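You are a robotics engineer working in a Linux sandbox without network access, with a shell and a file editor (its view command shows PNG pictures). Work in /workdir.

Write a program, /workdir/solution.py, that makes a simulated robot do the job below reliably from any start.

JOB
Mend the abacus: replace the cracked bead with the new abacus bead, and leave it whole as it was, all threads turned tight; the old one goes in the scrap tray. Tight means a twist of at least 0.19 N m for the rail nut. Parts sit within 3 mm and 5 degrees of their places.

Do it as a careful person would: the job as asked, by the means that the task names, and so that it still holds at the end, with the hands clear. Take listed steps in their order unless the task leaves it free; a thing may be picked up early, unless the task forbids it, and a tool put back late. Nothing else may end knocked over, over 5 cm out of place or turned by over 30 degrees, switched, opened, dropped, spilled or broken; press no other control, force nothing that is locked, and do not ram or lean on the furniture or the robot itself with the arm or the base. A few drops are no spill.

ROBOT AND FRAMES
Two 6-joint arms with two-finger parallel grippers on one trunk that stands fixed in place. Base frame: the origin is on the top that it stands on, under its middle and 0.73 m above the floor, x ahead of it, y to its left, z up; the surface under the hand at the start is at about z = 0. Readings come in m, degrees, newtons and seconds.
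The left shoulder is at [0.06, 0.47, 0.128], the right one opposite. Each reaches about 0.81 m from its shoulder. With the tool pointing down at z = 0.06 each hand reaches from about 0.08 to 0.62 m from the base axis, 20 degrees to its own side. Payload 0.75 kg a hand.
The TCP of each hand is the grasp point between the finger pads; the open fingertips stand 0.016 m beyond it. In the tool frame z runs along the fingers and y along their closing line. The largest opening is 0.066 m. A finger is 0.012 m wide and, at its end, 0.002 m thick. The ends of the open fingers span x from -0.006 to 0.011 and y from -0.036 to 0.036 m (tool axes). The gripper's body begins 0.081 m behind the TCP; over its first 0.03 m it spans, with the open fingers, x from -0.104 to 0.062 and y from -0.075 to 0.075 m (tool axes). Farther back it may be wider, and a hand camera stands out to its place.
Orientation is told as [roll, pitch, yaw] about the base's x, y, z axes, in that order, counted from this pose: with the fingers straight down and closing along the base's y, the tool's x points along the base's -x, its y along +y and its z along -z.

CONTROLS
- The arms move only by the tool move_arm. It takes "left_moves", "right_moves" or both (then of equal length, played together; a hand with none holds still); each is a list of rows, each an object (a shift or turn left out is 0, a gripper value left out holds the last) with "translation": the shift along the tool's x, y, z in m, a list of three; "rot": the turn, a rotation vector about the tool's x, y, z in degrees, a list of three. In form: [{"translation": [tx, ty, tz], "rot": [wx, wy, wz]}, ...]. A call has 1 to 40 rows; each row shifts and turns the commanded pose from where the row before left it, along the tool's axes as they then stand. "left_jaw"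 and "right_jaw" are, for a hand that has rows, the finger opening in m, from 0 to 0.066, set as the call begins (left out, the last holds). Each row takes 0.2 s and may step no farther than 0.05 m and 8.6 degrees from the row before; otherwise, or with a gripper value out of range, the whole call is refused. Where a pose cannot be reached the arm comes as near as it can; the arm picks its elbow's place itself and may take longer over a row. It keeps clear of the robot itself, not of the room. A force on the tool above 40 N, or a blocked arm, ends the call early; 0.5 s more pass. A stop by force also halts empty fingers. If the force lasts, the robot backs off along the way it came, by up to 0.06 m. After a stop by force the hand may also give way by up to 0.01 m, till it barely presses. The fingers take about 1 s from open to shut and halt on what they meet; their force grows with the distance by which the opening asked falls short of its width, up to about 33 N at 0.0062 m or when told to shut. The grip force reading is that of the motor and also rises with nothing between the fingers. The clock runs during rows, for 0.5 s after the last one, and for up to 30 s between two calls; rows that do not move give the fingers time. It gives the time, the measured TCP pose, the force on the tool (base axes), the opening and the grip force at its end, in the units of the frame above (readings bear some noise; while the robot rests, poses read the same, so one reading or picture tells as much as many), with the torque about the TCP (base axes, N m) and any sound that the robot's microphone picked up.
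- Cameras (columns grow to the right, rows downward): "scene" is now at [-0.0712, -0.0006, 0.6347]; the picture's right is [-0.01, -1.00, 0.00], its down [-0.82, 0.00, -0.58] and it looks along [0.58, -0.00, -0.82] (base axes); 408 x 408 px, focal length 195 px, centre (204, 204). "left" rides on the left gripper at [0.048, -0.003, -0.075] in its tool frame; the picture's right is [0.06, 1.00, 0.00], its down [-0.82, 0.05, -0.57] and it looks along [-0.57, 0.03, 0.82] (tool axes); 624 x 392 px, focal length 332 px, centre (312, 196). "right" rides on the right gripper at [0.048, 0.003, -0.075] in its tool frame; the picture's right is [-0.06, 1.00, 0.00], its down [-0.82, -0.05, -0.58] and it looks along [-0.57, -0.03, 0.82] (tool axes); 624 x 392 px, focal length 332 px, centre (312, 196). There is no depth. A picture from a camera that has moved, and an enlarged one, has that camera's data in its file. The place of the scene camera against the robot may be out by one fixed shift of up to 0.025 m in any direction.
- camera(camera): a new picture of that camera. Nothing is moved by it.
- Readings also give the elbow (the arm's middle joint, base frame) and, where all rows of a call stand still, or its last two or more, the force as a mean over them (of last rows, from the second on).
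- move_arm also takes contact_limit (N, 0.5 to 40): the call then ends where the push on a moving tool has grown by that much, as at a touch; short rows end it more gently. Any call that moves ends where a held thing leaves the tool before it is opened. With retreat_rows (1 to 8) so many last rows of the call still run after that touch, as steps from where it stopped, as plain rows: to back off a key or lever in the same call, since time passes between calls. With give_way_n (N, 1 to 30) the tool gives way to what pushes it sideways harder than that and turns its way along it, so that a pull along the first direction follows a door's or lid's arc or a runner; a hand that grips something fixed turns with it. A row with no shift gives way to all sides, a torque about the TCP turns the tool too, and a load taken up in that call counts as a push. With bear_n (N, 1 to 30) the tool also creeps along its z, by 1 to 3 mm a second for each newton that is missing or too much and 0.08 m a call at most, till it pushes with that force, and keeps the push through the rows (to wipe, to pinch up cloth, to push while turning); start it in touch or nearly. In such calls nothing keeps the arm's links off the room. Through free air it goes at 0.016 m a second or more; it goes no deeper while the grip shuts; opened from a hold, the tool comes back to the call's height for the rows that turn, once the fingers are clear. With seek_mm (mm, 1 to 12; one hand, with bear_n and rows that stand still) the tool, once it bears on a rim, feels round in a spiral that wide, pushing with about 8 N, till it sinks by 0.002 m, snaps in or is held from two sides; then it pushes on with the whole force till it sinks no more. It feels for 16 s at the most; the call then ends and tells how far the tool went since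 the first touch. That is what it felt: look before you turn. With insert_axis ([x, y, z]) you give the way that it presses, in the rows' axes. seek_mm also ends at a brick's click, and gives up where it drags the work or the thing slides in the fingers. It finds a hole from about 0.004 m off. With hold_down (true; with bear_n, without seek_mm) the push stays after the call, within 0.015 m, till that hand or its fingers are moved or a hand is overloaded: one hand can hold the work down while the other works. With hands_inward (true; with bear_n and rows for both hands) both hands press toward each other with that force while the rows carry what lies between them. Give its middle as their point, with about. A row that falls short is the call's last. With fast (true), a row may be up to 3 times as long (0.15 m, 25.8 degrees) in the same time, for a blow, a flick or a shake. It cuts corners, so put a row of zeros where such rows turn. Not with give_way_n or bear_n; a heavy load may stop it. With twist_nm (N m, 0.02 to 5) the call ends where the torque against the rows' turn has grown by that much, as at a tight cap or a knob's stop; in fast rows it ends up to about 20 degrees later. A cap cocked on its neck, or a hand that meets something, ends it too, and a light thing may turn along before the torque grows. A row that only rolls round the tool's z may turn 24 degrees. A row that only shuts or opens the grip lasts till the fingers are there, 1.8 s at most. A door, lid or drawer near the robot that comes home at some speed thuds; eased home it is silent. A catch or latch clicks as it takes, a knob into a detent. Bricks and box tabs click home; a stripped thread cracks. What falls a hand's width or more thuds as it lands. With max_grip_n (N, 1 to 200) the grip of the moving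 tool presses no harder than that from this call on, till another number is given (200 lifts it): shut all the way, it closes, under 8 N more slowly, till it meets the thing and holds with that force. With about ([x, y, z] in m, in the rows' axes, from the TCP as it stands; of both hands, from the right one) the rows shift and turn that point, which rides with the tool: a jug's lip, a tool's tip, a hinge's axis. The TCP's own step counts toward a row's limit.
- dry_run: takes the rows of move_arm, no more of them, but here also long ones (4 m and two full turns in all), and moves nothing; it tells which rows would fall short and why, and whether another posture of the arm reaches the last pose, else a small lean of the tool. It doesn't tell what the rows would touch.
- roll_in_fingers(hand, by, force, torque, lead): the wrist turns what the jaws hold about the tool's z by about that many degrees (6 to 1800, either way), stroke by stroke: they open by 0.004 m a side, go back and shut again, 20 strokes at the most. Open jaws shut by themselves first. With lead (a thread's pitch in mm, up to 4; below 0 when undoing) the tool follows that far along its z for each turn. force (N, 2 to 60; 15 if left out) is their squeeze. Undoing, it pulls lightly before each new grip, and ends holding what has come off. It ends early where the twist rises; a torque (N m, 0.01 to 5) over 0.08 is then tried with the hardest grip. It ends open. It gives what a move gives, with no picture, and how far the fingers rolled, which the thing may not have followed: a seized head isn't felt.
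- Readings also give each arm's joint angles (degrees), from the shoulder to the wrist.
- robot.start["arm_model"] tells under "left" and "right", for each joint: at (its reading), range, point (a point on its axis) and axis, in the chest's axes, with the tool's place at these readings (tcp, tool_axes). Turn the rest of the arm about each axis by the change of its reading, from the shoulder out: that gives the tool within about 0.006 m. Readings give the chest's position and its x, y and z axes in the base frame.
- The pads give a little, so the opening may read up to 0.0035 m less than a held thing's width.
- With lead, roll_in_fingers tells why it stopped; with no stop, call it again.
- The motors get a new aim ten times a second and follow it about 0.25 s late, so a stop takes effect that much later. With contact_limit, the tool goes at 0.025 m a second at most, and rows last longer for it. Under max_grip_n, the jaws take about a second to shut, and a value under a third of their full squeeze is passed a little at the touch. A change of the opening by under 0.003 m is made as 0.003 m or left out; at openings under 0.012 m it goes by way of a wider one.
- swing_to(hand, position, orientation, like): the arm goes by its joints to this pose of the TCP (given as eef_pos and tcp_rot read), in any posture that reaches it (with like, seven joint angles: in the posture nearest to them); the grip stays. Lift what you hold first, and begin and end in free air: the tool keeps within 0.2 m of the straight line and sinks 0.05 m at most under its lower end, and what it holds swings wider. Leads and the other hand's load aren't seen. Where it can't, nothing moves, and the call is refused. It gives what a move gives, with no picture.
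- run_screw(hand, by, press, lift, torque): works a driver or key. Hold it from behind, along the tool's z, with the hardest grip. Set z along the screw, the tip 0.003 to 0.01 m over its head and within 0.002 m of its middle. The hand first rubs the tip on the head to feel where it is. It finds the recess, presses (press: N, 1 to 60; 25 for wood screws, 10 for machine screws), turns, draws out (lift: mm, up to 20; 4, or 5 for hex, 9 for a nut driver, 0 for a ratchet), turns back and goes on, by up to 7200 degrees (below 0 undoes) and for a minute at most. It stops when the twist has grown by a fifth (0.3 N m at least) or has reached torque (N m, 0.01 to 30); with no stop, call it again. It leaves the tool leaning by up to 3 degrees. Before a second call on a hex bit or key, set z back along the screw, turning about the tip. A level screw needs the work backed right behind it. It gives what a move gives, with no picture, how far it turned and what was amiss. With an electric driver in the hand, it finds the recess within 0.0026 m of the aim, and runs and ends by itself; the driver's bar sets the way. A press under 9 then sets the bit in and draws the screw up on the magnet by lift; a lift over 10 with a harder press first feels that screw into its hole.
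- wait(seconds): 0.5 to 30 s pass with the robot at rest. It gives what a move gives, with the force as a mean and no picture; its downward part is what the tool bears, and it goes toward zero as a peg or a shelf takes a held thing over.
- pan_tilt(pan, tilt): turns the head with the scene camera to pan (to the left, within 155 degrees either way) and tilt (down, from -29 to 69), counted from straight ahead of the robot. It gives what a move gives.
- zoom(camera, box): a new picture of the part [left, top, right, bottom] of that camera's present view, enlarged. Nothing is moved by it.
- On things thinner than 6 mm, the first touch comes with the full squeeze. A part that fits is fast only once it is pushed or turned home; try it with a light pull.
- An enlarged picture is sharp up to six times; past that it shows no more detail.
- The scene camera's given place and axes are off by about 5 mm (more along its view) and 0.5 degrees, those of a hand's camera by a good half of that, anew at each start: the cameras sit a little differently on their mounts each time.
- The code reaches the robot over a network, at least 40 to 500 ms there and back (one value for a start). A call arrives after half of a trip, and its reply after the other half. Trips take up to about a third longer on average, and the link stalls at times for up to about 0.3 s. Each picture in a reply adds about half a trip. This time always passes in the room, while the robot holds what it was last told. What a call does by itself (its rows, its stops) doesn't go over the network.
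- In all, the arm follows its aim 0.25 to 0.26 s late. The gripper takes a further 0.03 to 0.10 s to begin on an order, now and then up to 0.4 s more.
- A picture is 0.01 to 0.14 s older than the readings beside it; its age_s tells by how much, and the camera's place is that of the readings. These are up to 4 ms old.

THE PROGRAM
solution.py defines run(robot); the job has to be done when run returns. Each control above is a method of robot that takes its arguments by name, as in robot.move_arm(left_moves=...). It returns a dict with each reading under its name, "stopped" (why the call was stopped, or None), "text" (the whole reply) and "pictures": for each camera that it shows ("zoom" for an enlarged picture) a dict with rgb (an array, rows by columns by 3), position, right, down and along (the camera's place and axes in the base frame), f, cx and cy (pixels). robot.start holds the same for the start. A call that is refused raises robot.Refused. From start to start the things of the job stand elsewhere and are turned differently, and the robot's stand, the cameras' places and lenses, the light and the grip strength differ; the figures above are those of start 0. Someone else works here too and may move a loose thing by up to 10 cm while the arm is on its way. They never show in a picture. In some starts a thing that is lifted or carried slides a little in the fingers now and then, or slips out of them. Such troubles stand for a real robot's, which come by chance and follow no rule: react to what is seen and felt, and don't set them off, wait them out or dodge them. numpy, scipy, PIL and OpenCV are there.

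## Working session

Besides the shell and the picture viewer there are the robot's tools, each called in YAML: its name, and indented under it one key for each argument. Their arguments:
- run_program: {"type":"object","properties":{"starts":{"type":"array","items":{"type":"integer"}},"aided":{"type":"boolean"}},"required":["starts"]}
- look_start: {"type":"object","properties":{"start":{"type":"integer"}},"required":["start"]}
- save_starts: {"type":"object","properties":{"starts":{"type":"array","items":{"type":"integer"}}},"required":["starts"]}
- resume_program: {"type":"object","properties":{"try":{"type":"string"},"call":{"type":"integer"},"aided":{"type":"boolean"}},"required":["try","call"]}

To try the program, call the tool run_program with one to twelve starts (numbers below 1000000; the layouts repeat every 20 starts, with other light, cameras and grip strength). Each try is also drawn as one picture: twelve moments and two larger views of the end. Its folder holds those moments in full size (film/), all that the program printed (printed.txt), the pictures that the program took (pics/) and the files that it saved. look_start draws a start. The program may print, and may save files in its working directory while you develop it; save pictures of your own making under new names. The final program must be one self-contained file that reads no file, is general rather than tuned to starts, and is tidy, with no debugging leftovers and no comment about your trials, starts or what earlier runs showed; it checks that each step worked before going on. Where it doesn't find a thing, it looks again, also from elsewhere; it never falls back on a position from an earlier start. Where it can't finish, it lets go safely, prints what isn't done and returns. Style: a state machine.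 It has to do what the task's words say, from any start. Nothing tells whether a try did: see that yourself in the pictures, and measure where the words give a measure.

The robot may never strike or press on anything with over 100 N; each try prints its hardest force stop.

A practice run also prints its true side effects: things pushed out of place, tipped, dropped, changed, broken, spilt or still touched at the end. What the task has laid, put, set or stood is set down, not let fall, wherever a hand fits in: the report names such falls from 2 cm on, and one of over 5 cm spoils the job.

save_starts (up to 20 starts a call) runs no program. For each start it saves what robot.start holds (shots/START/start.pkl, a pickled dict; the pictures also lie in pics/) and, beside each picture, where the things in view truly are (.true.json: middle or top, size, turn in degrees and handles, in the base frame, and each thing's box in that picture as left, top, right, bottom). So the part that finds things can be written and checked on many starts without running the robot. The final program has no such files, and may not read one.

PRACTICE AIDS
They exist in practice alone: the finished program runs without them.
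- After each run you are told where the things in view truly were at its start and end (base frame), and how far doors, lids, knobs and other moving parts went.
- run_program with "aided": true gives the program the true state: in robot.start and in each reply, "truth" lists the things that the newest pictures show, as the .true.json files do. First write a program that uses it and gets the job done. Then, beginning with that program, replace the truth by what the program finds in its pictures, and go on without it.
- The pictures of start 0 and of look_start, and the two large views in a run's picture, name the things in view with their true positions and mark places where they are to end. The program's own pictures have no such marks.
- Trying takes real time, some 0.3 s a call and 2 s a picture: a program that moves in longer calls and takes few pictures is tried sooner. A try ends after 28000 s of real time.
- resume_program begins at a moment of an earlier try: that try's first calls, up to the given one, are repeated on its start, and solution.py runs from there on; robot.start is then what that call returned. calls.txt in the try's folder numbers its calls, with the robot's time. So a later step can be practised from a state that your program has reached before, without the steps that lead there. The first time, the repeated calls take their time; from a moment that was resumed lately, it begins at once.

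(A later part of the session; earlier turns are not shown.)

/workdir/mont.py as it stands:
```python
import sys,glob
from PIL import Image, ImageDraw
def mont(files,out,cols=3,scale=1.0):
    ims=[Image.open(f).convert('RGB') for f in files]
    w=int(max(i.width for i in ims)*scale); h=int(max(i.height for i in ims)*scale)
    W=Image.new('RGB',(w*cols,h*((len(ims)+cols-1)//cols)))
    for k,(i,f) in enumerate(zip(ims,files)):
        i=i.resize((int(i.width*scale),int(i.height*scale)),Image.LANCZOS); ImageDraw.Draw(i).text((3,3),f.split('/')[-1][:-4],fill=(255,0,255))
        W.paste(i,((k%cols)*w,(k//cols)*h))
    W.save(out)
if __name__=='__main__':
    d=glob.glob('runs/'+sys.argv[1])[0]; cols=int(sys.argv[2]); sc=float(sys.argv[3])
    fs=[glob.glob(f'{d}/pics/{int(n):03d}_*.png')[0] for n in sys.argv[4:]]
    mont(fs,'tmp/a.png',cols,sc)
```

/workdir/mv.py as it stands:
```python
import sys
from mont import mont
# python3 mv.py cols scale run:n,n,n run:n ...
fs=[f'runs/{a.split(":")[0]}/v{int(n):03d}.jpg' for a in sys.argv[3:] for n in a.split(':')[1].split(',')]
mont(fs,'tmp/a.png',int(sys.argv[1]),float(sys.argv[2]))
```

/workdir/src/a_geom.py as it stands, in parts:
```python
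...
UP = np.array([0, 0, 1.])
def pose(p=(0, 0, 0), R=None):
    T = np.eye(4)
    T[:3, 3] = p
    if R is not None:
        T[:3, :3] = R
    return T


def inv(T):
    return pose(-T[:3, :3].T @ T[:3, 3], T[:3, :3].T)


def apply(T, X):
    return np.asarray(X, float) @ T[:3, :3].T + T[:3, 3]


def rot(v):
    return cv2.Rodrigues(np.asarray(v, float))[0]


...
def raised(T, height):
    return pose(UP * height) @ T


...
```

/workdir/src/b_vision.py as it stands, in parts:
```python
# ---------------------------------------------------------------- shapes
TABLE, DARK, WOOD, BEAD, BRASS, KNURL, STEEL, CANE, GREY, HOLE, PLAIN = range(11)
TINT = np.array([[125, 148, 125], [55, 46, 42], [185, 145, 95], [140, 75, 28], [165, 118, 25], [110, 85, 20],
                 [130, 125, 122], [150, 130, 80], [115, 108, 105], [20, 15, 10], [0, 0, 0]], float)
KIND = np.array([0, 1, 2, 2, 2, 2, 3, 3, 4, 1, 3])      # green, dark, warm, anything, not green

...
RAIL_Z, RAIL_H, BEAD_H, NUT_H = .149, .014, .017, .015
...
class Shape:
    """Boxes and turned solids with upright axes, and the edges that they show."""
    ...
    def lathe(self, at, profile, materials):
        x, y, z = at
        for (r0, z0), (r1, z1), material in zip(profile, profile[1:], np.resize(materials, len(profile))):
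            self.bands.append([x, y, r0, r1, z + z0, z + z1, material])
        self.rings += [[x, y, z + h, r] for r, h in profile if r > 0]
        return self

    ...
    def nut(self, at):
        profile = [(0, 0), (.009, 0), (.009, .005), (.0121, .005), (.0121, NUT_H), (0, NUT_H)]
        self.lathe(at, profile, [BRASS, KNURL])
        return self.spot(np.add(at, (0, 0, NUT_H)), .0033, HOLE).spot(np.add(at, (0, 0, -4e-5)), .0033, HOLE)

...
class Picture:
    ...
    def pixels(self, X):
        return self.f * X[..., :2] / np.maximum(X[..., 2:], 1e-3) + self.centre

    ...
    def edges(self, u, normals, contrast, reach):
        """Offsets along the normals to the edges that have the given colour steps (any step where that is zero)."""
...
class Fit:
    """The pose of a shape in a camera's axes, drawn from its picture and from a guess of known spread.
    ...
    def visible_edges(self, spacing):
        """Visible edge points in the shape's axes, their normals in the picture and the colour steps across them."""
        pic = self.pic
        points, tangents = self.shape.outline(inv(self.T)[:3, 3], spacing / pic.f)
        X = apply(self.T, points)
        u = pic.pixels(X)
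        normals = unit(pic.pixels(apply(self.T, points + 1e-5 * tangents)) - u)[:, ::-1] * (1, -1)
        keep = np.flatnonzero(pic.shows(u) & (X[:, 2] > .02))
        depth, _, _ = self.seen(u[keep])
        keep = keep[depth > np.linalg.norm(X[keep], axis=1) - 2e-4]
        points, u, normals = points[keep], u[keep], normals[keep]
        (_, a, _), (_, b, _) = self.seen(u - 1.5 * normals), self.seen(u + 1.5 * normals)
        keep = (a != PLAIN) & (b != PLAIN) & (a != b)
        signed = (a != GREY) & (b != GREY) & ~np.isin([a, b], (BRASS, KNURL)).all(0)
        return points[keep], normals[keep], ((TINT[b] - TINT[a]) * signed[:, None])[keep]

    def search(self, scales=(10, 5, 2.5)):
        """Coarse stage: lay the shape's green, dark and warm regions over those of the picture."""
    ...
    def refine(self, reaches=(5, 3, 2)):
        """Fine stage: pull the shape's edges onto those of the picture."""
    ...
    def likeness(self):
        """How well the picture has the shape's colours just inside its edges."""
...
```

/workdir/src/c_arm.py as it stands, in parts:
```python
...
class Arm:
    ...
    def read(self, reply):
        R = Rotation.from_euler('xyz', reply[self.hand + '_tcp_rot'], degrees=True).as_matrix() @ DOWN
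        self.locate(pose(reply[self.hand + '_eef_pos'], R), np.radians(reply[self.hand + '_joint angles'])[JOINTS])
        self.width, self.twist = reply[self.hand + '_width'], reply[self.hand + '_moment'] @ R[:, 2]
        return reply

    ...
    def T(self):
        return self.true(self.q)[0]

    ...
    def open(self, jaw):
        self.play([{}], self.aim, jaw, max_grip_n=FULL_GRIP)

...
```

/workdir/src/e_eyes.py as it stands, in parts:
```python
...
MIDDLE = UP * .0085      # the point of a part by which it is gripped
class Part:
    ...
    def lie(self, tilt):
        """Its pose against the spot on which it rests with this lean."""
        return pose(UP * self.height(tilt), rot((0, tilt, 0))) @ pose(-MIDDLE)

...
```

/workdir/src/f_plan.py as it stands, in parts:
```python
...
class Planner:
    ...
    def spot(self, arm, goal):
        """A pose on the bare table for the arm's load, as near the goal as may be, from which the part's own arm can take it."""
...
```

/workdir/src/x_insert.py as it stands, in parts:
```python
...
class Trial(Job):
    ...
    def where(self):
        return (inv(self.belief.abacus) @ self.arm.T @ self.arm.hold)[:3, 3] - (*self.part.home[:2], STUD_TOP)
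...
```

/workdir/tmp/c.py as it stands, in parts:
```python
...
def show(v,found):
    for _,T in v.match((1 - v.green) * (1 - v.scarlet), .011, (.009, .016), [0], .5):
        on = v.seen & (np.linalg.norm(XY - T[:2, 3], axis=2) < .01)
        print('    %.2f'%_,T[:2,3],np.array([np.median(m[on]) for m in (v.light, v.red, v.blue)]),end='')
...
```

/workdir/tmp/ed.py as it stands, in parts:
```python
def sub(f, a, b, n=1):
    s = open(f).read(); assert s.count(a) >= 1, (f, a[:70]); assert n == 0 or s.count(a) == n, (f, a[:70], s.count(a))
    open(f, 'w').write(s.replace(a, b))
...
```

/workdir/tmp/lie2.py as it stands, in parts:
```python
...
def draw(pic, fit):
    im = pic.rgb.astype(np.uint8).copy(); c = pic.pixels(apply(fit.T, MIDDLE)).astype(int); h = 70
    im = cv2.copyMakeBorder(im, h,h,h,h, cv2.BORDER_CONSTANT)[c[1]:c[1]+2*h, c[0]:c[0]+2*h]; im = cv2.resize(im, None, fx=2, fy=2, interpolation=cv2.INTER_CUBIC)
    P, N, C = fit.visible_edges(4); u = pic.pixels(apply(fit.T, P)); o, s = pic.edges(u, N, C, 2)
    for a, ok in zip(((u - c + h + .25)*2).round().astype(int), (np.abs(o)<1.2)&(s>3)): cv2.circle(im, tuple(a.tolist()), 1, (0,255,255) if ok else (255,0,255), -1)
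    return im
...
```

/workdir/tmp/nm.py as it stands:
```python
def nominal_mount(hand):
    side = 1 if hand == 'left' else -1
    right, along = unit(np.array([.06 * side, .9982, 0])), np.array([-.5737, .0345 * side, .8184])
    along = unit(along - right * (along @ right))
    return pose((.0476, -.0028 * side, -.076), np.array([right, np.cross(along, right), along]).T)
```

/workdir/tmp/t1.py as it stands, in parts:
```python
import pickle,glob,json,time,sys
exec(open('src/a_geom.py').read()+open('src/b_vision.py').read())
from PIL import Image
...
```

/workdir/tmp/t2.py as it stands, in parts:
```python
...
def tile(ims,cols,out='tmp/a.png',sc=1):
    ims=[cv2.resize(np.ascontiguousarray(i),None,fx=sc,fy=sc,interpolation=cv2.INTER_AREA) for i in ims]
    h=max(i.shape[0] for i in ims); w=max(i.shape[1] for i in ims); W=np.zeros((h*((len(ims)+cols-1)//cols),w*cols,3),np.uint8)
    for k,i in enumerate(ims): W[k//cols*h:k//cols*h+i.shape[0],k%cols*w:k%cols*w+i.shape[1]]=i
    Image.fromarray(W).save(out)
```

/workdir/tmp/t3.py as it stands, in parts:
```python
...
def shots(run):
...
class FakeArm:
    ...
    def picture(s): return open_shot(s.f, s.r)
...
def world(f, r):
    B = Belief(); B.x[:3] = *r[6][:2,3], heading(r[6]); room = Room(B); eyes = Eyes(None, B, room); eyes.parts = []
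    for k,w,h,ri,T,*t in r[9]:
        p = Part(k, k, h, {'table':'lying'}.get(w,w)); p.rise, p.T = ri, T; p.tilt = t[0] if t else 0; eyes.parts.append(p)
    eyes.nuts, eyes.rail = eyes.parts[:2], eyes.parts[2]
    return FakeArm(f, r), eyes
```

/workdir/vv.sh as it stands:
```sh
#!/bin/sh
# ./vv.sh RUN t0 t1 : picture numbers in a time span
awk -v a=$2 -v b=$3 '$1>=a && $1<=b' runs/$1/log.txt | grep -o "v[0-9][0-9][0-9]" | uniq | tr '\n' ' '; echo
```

```bash
cd /workdir && ./vv.sh 021_start75 876 900; awk '$1>=876 && $1<=879' runs/021_start75/log.txt | grep "fit\|like" | cut -c1-100;  ./vv.sh 021_start75 820 826; ./vv.sh 021_start73 570 580;  ./vv.sh 021_start72 520 601; ./vv.sh 021_start74 445 475; ./vv.sh 021_start75 505 522; ./vv.sh 021_start60 560 584
```

```text
v138 v139 v140 v141 v142 
 878.4       fit v138 n7 0.79 57 [ 0.75  0.04 -4.19] [0.05 0.15 0.  ]
 878.4       like 1.00
 878.4       fit v138 n7 0.71 61 [-0.84 -0.01 -0.47] [-0.06  0.26 -0.  ]
 878.4       like 1.00
 878.4       fit v138 n7 0.39 47 [ 3.44 -0.01 -0.42] [-3.25  0.09 -0.  ]
 878.4       fit v138 n7 0.46 46 [ 3.66 -0.32 -0.74] [17.23  0.12  0.  ]
 878.4       fit v138 n7 0.42 26 [ 4.12 -0.07 -2.95] [ 0.91 -0.06 -0.  ]
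 878.4       fit v138 n7 0.41 39 [-2.07  0.27  0.49] [-22.23  -0.08   0.  ]
 878.4       fit v138 n7 0.38 35 [ 1.27 -0.3  -0.59] [-1.87  0.   -0.  ]
 878.4       fit v138 n7 0.39 34 [ 1.58  0.49 -0.98] [29.51 -0.01 -0.  ]
 878.4       fit v138 n7 0.46 32 [ 1.68 -1.09 -3.34] [-16.74  -0.13   0.  ]
 878.4       fit v138 n7 0.42 41 [6.3  0.61 0.03] [-2.97  0.06 -0.  ]
v130 
v088 v089 
v077 v078 v079 v080 v081 v082 v083 v084 v085 v088 v089 v090 
v070 v071 v072 v075 v076 v077 v078 
v074 v077 v078 
v074 v075 v078 
```

```bash
cd /workdir && python3 mv.py 3 .7 021_start75:138,139,130,78 021_start73:89 021_start72:81,90 021_start74:78 021_start60:77
```

```text
(no output)
```

View /workdir/tmp/a.png

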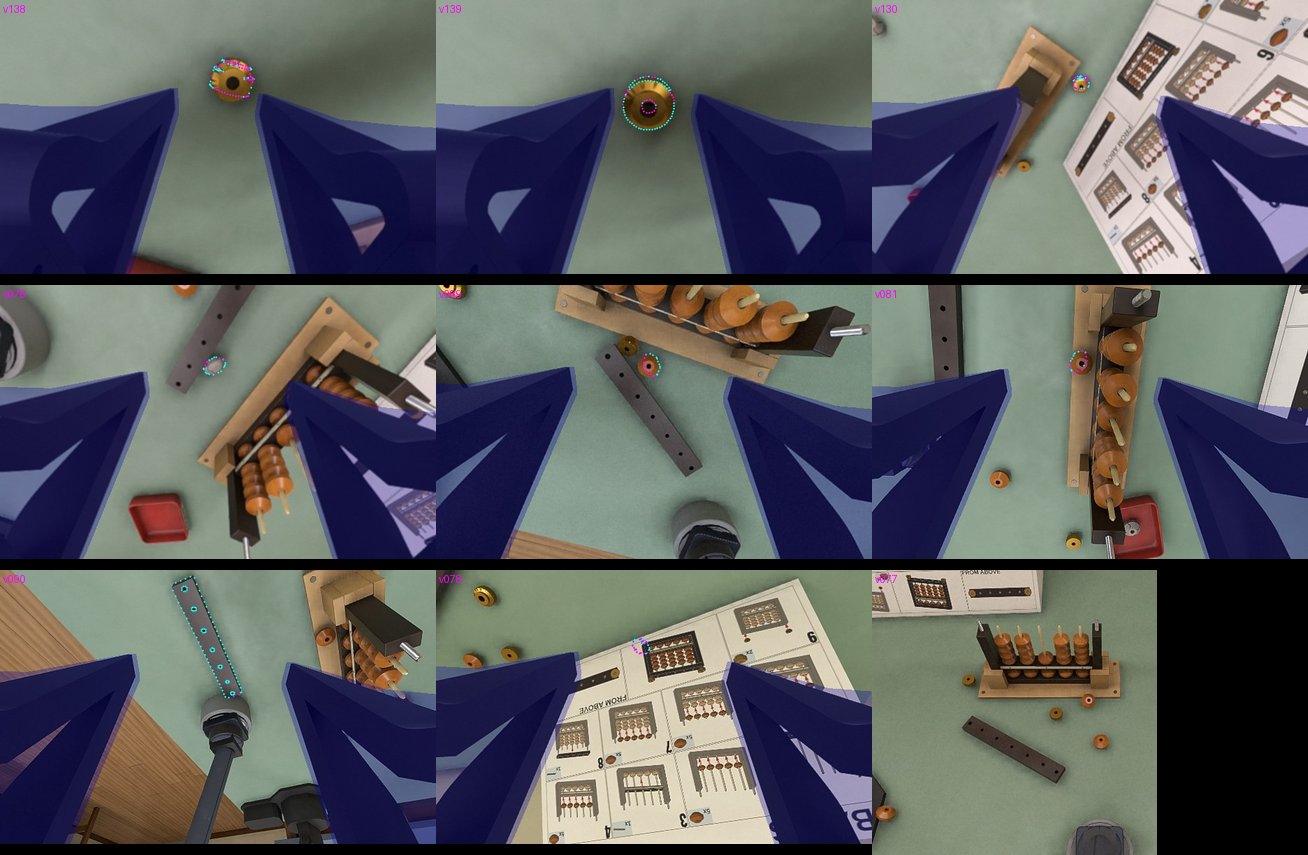

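```bash
cd /workdir && ls runs/021_start75/pics | sed -n '1,3p;$p'; python3 - <<'EOF'
import cv2, numpy as np, glob
fs=sorted(glob.glob('runs/021_start75/pics/*.png')); print(len(fs))
ref=cv2.imread('runs/021_start75/v139.jpg').astype(float)
best=min((np.abs(cv2.imread(f).astype(float)[:120]-ref[:120]).mean(),f) for f in fs if cv2.imread(f).shape==ref.shape); print(best)
k=fs.index(best[1]); out=[]
for f in fs[k-1:k+4]:
    im=cv2.imread(f); b=(im[...,2].astype(int)-im[...,0]>50); b[250:]=0; b[:,:200]=0; b[:,420:]=0
    ys,xs=np.nonzero(b); y,x=int(np.median(ys)),int(np.median(xs)); y=max(y,60)
    out.append(cv2.resize(im[y-60:y+60,x-60:x+60],None,fx=3.3,fy=3.3,interpolation=cv2.INTER_CUBIC))
cv2.imwrite('tmp/a.png',np.hstack(out[:3]))
EOF
```

```text
000_left.json
000_left.png
000_right.json
932_left.png
184
(np.float64(1.0521679131054131), 'runs/021_start75/pics/638_left.png')
```

View /workdir/tmp/a.png

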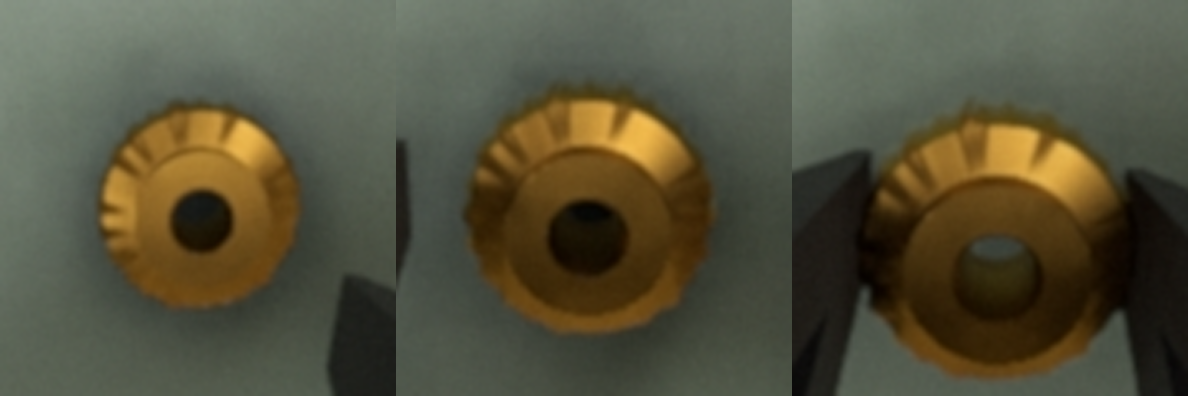

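```bash
cd /workdir && cat tmp/t2.py; echo ----; cat tmp/lie2.py; echo ----; cat tmp/ed.py; cat runs/021_start75/pics/638_left.json | head -c 700; nproc
```

```text
import pickle,glob,json,time,sys
exec(''.join(open(f).read() for f in sorted(glob.glob('src/[a-g]_*.py')))+open('tmp/nm.py').read())
from PIL import Image
np.set_printoptions(precision=3,suppress=True,linewidth=200)
def load(f):
    c=json.load(open(f[:-4]+'.json')); c['rgb']=np.array(Image.open(f).convert('RGB')); return c
def tile(ims,cols,out='tmp/a.png',sc=1):
    ims=[cv2.resize(np.ascontiguousarray(i),None,fx=sc,fy=sc,interpolation=cv2.INTER_AREA) for i in ims]
    h=max(i.shape[0] for i in ims); w=max(i.shape[1] for i in ims); W=np.zeros((h*((len(ims)+cols-1)//cols),w*cols,3),np.uint8)
    for k,i in enumerate(ims): W[k//cols*h:k//cols*h+i.shape[0],k%cols*w:k%cols*w+i.shape[1]]=i
    Image.fromarray(W).save(out)
----
exec(open('tmp/t3.py').read())
def draw(pic, fit):
    im = pic.rgb.astype(np.uint8).copy(); c = pic.pixels(apply(fit.T, MIDDLE)).astype(int); h = 70
    im = cv2.copyMakeBorder(im, h,h,h,h, cv2.BORDER_CONSTANT)[c[1]:c[1]+2*h, c[0]:c[0]+2*h]; im = cv2.resize(im, None, fx=2, fy=2, interpolation=cv2.INTER_CUBIC)
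    P, N, C = fit.visible_edges(4); u = pic.pixels(apply(fit.T, P)); o, s = pic.edges(u, N, C, 2)
    for a, ok in zip(((u - c + h + .25)*2).round().astype(int), (np.abs(o)<1.2)&(s>3)): cv2.circle(im, tuple(a.tolist()), 1, (0,255,255) if ok else (255,0,255), -1)
    return im
ims = []
for run, ns in [('011_start0',[49]),('011_start4',[45,110]),('011_start6',[48]),('011_start14',[55,125])]:
    for f, r in shots(run):
        if r[0] not in ns: continue
        arm, eyes = world(f, r); pic = arm.picture()
        p = [p for p in eyes.parts if p.where == 'lying' and np.linalg.norm(p.T[:2,3]-arm.T[:2,3]) < .015][0]
        for tilt in (0, np.pi):
            g = inv(arm.eye) @ p.T @ p.lie(tilt)
            fit = Fit(pic, p.shape, g, [.005,.005,.004,.01,.01,1e-4], [], MIDDLE).search().refine()
            print(run, r[0], tilt, '%.2f %d %.2f' % (fit.share, fit.count, fit.likeness()), fit.offset[:3]*1000); ims.append(draw(pic, fit))
tile(ims, 4)
----
def sub(f, a, b, n=1):
    s = open(f).read(); assert s.count(a) >= 1, (f, a[:70]); assert n == 0 or s.count(a) == n, (f, a[:70], s.count(a))
    open(f, 'w').write(s.replace(a, b))
def between(f, a, b, new):
    """replace from the start of a up to the start of b"""
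    s = open(f).read(); assert s.count(a) == 1, (f, a, s.count(a)); i = s.index(a); j = len(s) if b is None else s.index(b, i + 1)
    open(f, 'w').write(s[:i] + new + s[j:])
{"position": [0.1255, -0.0035, 0.1189], "right": [0.4157, 0.9095, 0.0002], "down": [0.8511, -0.3892, 0.3523], "along": [0.3205, -0.1463, -0.9359], "f": 332.5, "cx": 312.0, "cy": 196.0, "age_s": 0.037}2
```

```bash
cd /workdir && cat tmp/t3.py; cat tmp/nm.py | head
```

```text
exec(open('tmp/t2.py').read())
def shots(run):
    recs, x = pickle.load(open(f'runs/{run}/log.pkl','rb'))
    files = sorted(f for f in glob.glob(f'runs/{run}/pics/*.png') if 'left' in f or 'right' in f)
    pos = np.array([json.load(open(f[:-4]+'.json'))['position'] for f in files]); k = 0; out = []
    for r in recs:
        while k < len(files) and (np.linalg.norm(pos[k]-r[2][:3,3]) > 1e-6 or r[1] not in files[k]): k += 1
        if k >= len(files): break
        out.append((files[k], r)); k += 1
    return out
def open_shot(f, r):
    pic = Picture(load(f)); pic.hide_fingers(r[3], r[4]); return pic
class FakeArm:
    hand = 'left'; q = None
    def __init__(s, f, r):
        s.f, s.r = f, r; s.T, s.mount, s.width, s.hold = r[5], r[3], r[4], r[7]; s.eye = s.T @ s.mount
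        s.load = Part(r[8], 'load', (0,0,0), 'hand') if r[8] else None
    def picture(s): return open_shot(s.f, s.r)
    def true(s, q): return s.T, None, np.zeros((6, 31))
def world(f, r):
    B = Belief(); B.x[:3] = *r[6][:2,3], heading(r[6]); room = Room(B); eyes = Eyes(None, B, room); eyes.parts = []
    for k,w,h,ri,T,*t in r[9]:
        p = Part(k, k, h, {'table':'lying'}.get(w,w)); p.rise, p.T = ri, T; p.tilt = t[0] if t else 0; eyes.parts.append(p)
    eyes.nuts, eyes.rail = eyes.parts[:2], eyes.parts[2]
    return FakeArm(f, r), eyes
def nominal_mount(hand):
    side = 1 if hand == 'left' else -1
    right, along = unit(np.array([.06 * side, .9982, 0])), np.array([-.5737, .0345 * side, .8184])
    along = unit(along - right * (along @ right))
    return pose((.0476, -.0028 * side, -.076), np.array([right, np.cross(along, right), along]).T)
```

```bash
cd /workdir && cat > tmp/nutp.py <<'EOF'
exec(open('tmp/t3.py').read())
exec(open('tmp/lie2.py').read().split("ims = []")[0].split("\n",1)[1])
S = [(f, r) for f, r in shots('021_start75') if r[0] in (138,139,140,141,142,143,144)]
def mk(rh, h1, rc, h2, hole, mats):
    s = Shape(); prof = [(0,0),(rh,0),(rh,h1),(rc,h2),(.0121,h2+1e-4),(.0121,NUT_H),(0,NUT_H)]
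    s.lathe((0,0,0), prof, mats); return s.spot((0,0,NUT_H), .0033, HOLE).spot((0,0,-4e-5), hole, HOLE)
views = []
for f, r in S:
    arm, eyes = world(f, r); pic = arm.picture()
    if r[8]: g = inv(arm.mount) @ arm.hold @ pose(UP*.0198, rot((0,np.pi,0)))
    else:
        p = eyes.nuts[1]; g = inv(arm.eye) @ raised(p.T, .004*(r[0]>138)) @ p.lie(np.pi)
    views.append((pic, g))
def ev(par, show=None):
    tot = 0; out = []
    for pic, g in views:
        fit = Fit(pic, mk(*par, [BRASS,KNURL,BRASS,KNURL,KNURL,BRASS]), g, [.004,.004,.005,.02,.05,1e-4], [], MIDDLE).refine((12,6,3,2))
        P, N, C = fit.visible_edges(4); u = pic.pixels(apply(fit.T, P)); o, s = pic.edges(u, N, C, 3)
        tot += np.mean(np.where(s>3, np.minimum(o*o, 4), 4)); out.append('%.2f %d' % (fit.share, fit.count))
        if show is not None: show.append(draw(pic, fit))
    return tot/len(views), out
par = np.array([.0072,.002,.0115,.005,.0035]); best = ev(par)[0]; print(best)
for stepv in (.0006,.0003):
  for it in range(2):
    for k in range(5):
        for sg in (-1,1):
            q = par.copy(); q[k] += sg*stepv*(2 if k in (1,3) else .5 if k == 4 else 1)
            if q[1] < 1e-4 or q[2] > .01209: continue
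            v = ev(q)[0]
            if v < best: best, par = v, q
    print(par*1000, best)
ims = []; print(ev(par, ims)); tile(ims, 4)
EOF
time python3 tmp/nutp.py
```

```text
1.3192460865306312
[ 7.2  0.8 11.5  6.2  3.8] 1.1047894670903509
[ 7.8  0.8 11.5  6.2  3.8] 1.0941566270810257
[ 7.8  1.4 11.8  5.6  3.8] 0.9204136749492794
[ 7.8  1.4 11.8  5.6  3.8] 0.9204136749492794
(np.float64(0.9204136749492794), ['0.34 35', '0.84 130', '0.98 115', '0.88 104', '0.91 111', '0.88 114', '0.81 141'])
real	0m5.676s
user	0m5.435s
sys	0m0.206s
```

View /workdir/tmp/a.png

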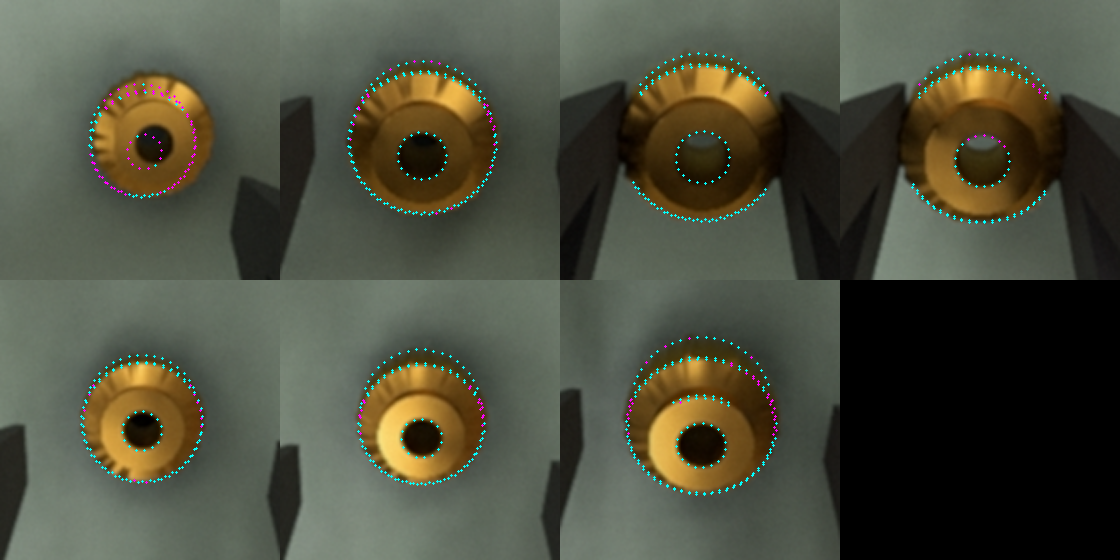

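```bash
cd /workdir && cp -r src tmp/src_021 && python3 - <<'EOF'
exec(open('tmp/ed.py').read())
f='src/b_vision.py'
sub(f,"TABLE, DARK, WOOD, BEAD, BRASS, KNURL, STEEL, CANE, GREY, HOLE, PLAIN = range(11)","TABLE, DARK, WOOD, BEAD, BRASS, KNURL, FLANK, STEEL, CANE, GREY, HOLE, PLAIN = range(12)")
sub(f,"[165, 118, 25], [110, 85, 20],\n","[165, 118, 25], [110, 85, 20], [150, 105, 25],\n")
sub(f,"KIND = np.array([0, 1, 2, 2, 2, 2, 3, 3, 4, 1, 3])","KIND = np.array([0, 1, 2, 2, 2, 2, 2, 3, 3, 4, 1, 3])")
sub(f,"""        profile = [(0, 0), (.009, 0), (.009, .005), (.0121, .005), (.0121, NUT_H), (0, NUT_H)]
        self.lathe(at, profile, [BRASS, KNURL])
        return self.spot(np.add(at, (0, 0, NUT_H)), .0033, HOLE).spot(np.add(at, (0, 0, -4e-5)), .0033, HOLE)""",
"""        profile = [(0, 0), (.0076, 0), (.0076, .001), (.0121, .005), (.0121, NUT_H), (0, NUT_H)]
        self.lathe(at, profile, [BRASS, FLANK, FLANK, KNURL, BRASS])
        return self.spot(np.add(at, (0, 0, NUT_H)), .0033, HOLE).spot(np.add(at, (0, 0, -4e-5)), .0038, HOLE)""")
sub(f,"~np.isin([a, b], (BRASS, KNURL)).all(0)","~np.isin([a, b], (BRASS, KNURL, FLANK)).all(0)")
EOF
cat > tmp/lie3.py <<'EOF'
exec(open('tmp/t3.py').read())
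exec(open('tmp/lie2.py').read().split("ims = []")[0].split("\n",1)[1])
ims = []
for run in sys.argv[1:]:
    seen = 0
    for f, r in shots(run):
        if r[8]: continue
        arm, eyes = world(f, r)
        ps = [p for p in eyes.nuts if p.where == 'lying' and np.linalg.norm(p.T[:2,3]-arm.T[:2,3]) < .02 and arm.T[2,3] < .07]
        if not ps or seen > 3: continue
        p = ps[0]; pic = arm.picture(); seen += 1; out = []
        for tilt in (0, np.pi):
            g = inv(arm.eye) @ p.T @ p.lie(tilt)
            fit = Fit(pic, p.shape, g, [.005,.005,.004,.01,.01,1e-4], [], MIDDLE).search().refine()
            out.append('%.2f %3d %.2f dz %5.1f' % (fit.share, fit.count, fit.likeness(), fit.offset[2]*1000))
        print(run, r[0], 'z %.0f' % (arm.T[2,3]*1000), ' | '.join(out))
EOF
python3 tmp/lie3.py 021_start75 019_start5 019_start40 019_start41 019_start44 019_start47 019_start48 019_start52 021_start74 021_start63
```

```text
021_start75 131 z 60 0.80  60 0.60 dz   8.7 | 0.27  30 0.67 dz  -2.9
021_start75 132 z 33 0.87  75 0.67 dz   1.5 | 0.48  68 0.63 dz  -7.1
021_start75 138 z 58 0.79  57 1.00 dz  -4.3 | 0.73  86 1.00 dz  -1.6
021_start75 139 z 29 0.72  66 0.89 dz  -4.6 | 0.73 109 0.97 dz  -1.5
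019_start5 30 z 56 0.80  68 0.98 dz  -2.9 | 0.41  56 0.99 dz  -1.8
019_start5 44 z 49 0.87  77 0.98 dz  -3.7 | 0.43  60 0.98 dz  -1.0
019_start5 113 z 57 0.86  73 0.94 dz  -2.3 | 0.43  59 0.97 dz  -2.4
019_start5 114 z 33 0.77  82 0.98 dz  -1.1 | 0.38  64 0.98 dz  -3.7
019_start40 30 z 57 0.83  69 0.96 dz  -1.3 | 0.44  58 0.98 dz  -3.2
019_start40 45 z 58 0.77  64 0.96 dz  -1.4 | 0.42  54 0.98 dz  -3.1
019_start40 100 z 57 0.81  68 0.95 dz  -1.4 | 0.42  55 0.98 dz  -3.5
019_start40 101 z 31 0.77  80 0.98 dz  -0.3 | 0.38  63 0.99 dz  -4.3
019_start41 30 z 55 0.84  69 0.97 dz  -2.0 | 0.43  55 0.97 dz  -2.8
019_start41 48 z 60 0.86  67 0.95 dz  -0.3 | 0.48  59 0.98 dz  -4.1
019_start41 117 z 53 0.82  67 0.97 dz  -2.4 | 0.43  55 0.98 dz  -2.5
019_start41 118 z 31 0.79  78 1.00 dz  -1.5 | 0.40  63 1.00 dz  -3.2
019_start44 31 z 57 0.86  70 0.96 dz  -1.7 | 0.46  58 0.98 dz  -2.8
019_start44 46 z 56 0.78  66 0.99 dz  -2.0 | 0.40  54 0.98 dz  -2.7
019_start44 113 z 56 0.81  66 0.94 dz  -1.0 | 0.43  56 0.96 dz  -3.5
019_start44 114 z 30 0.83  85 0.98 dz  -0.4 | 0.47  75 0.98 dz  -4.3
019_start47 30 z 58 0.87  72 0.96 dz  -1.8 | 0.48  63 0.96 dz  -3.0
019_start47 43 z 52 0.84  73 0.96 dz  -1.7 | 0.45  61 0.97 dz  -3.0
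019_start47 110 z 58 0.00   0 0.00 dz   0.0 | 0.00   0 0.00 dz   0.1
019_start47 111 z 57 0.80  67 1.00 dz  -0.2 | 0.44  60 1.00 dz  -4.9
019_start48 30 z 59 0.86  69 0.93 dz  -1.6 | 0.46  59 0.96 dz  -3.8
019_start48 44 z 54 0.83  68 0.98 dz  -3.4 | 0.43  56 0.98 dz  -1.7
019_start48 106 z 57 0.78  64 0.93 dz  -1.7 | 0.40  51 0.95 dz  -3.6
019_start48 107 z 31 0.80  81 0.99 dz  -1.6 | 0.38  61 0.99 dz  -3.0
019_start52 30 z 58 0.82  68 0.95 dz  -1.5 | 0.45  59 0.96 dz  -3.4
019_start52 46 z 62 0.81  63 0.97 dz  -1.0 | 0.46  57 0.98 dz  -3.8
019_start52 105 z 53 0.85  74 0.95 dz  -1.6 | 0.43  59 0.97 dz  -3.5
019_start52 106 z 32 0.82  88 0.98 dz  -0.5 | 0.41  69 0.98 dz  -4.7
021_start74 164 z 56 0.67  54 0.93 dz  -4.7 | 0.74  97 0.95 dz  -0.9
021_start74 165 z 57 0.88  59 1.00 dz  -0.7 | 0.96 105 1.00 dz  -5.3
021_start74 166 z 31 0.82  67 1.00 dz  -4.6 | 0.93 125 1.00 dz  -1.4
021_start74 169 z 55 1.00  71 1.00 dz   4.7 | 0.54  63 1.00 dz -10.1
021_start63 38 z 59 0.85  66 0.98 dz  -2.2 | 0.48  58 0.98 dz  -2.5
021_start63 166 z 56 0.89  70 0.94 dz  -1.3 | 0.49  61 0.97 dz  -3.6
021_start63 167 z 33 0.79  76 0.99 dz  -0.8 | 0.42  63 0.99 dz  -4.0
021_start63 170 z 56 0.87  68 0.95 dz  -1.1 | 0.49  61 0.97 dz  -3.7
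```

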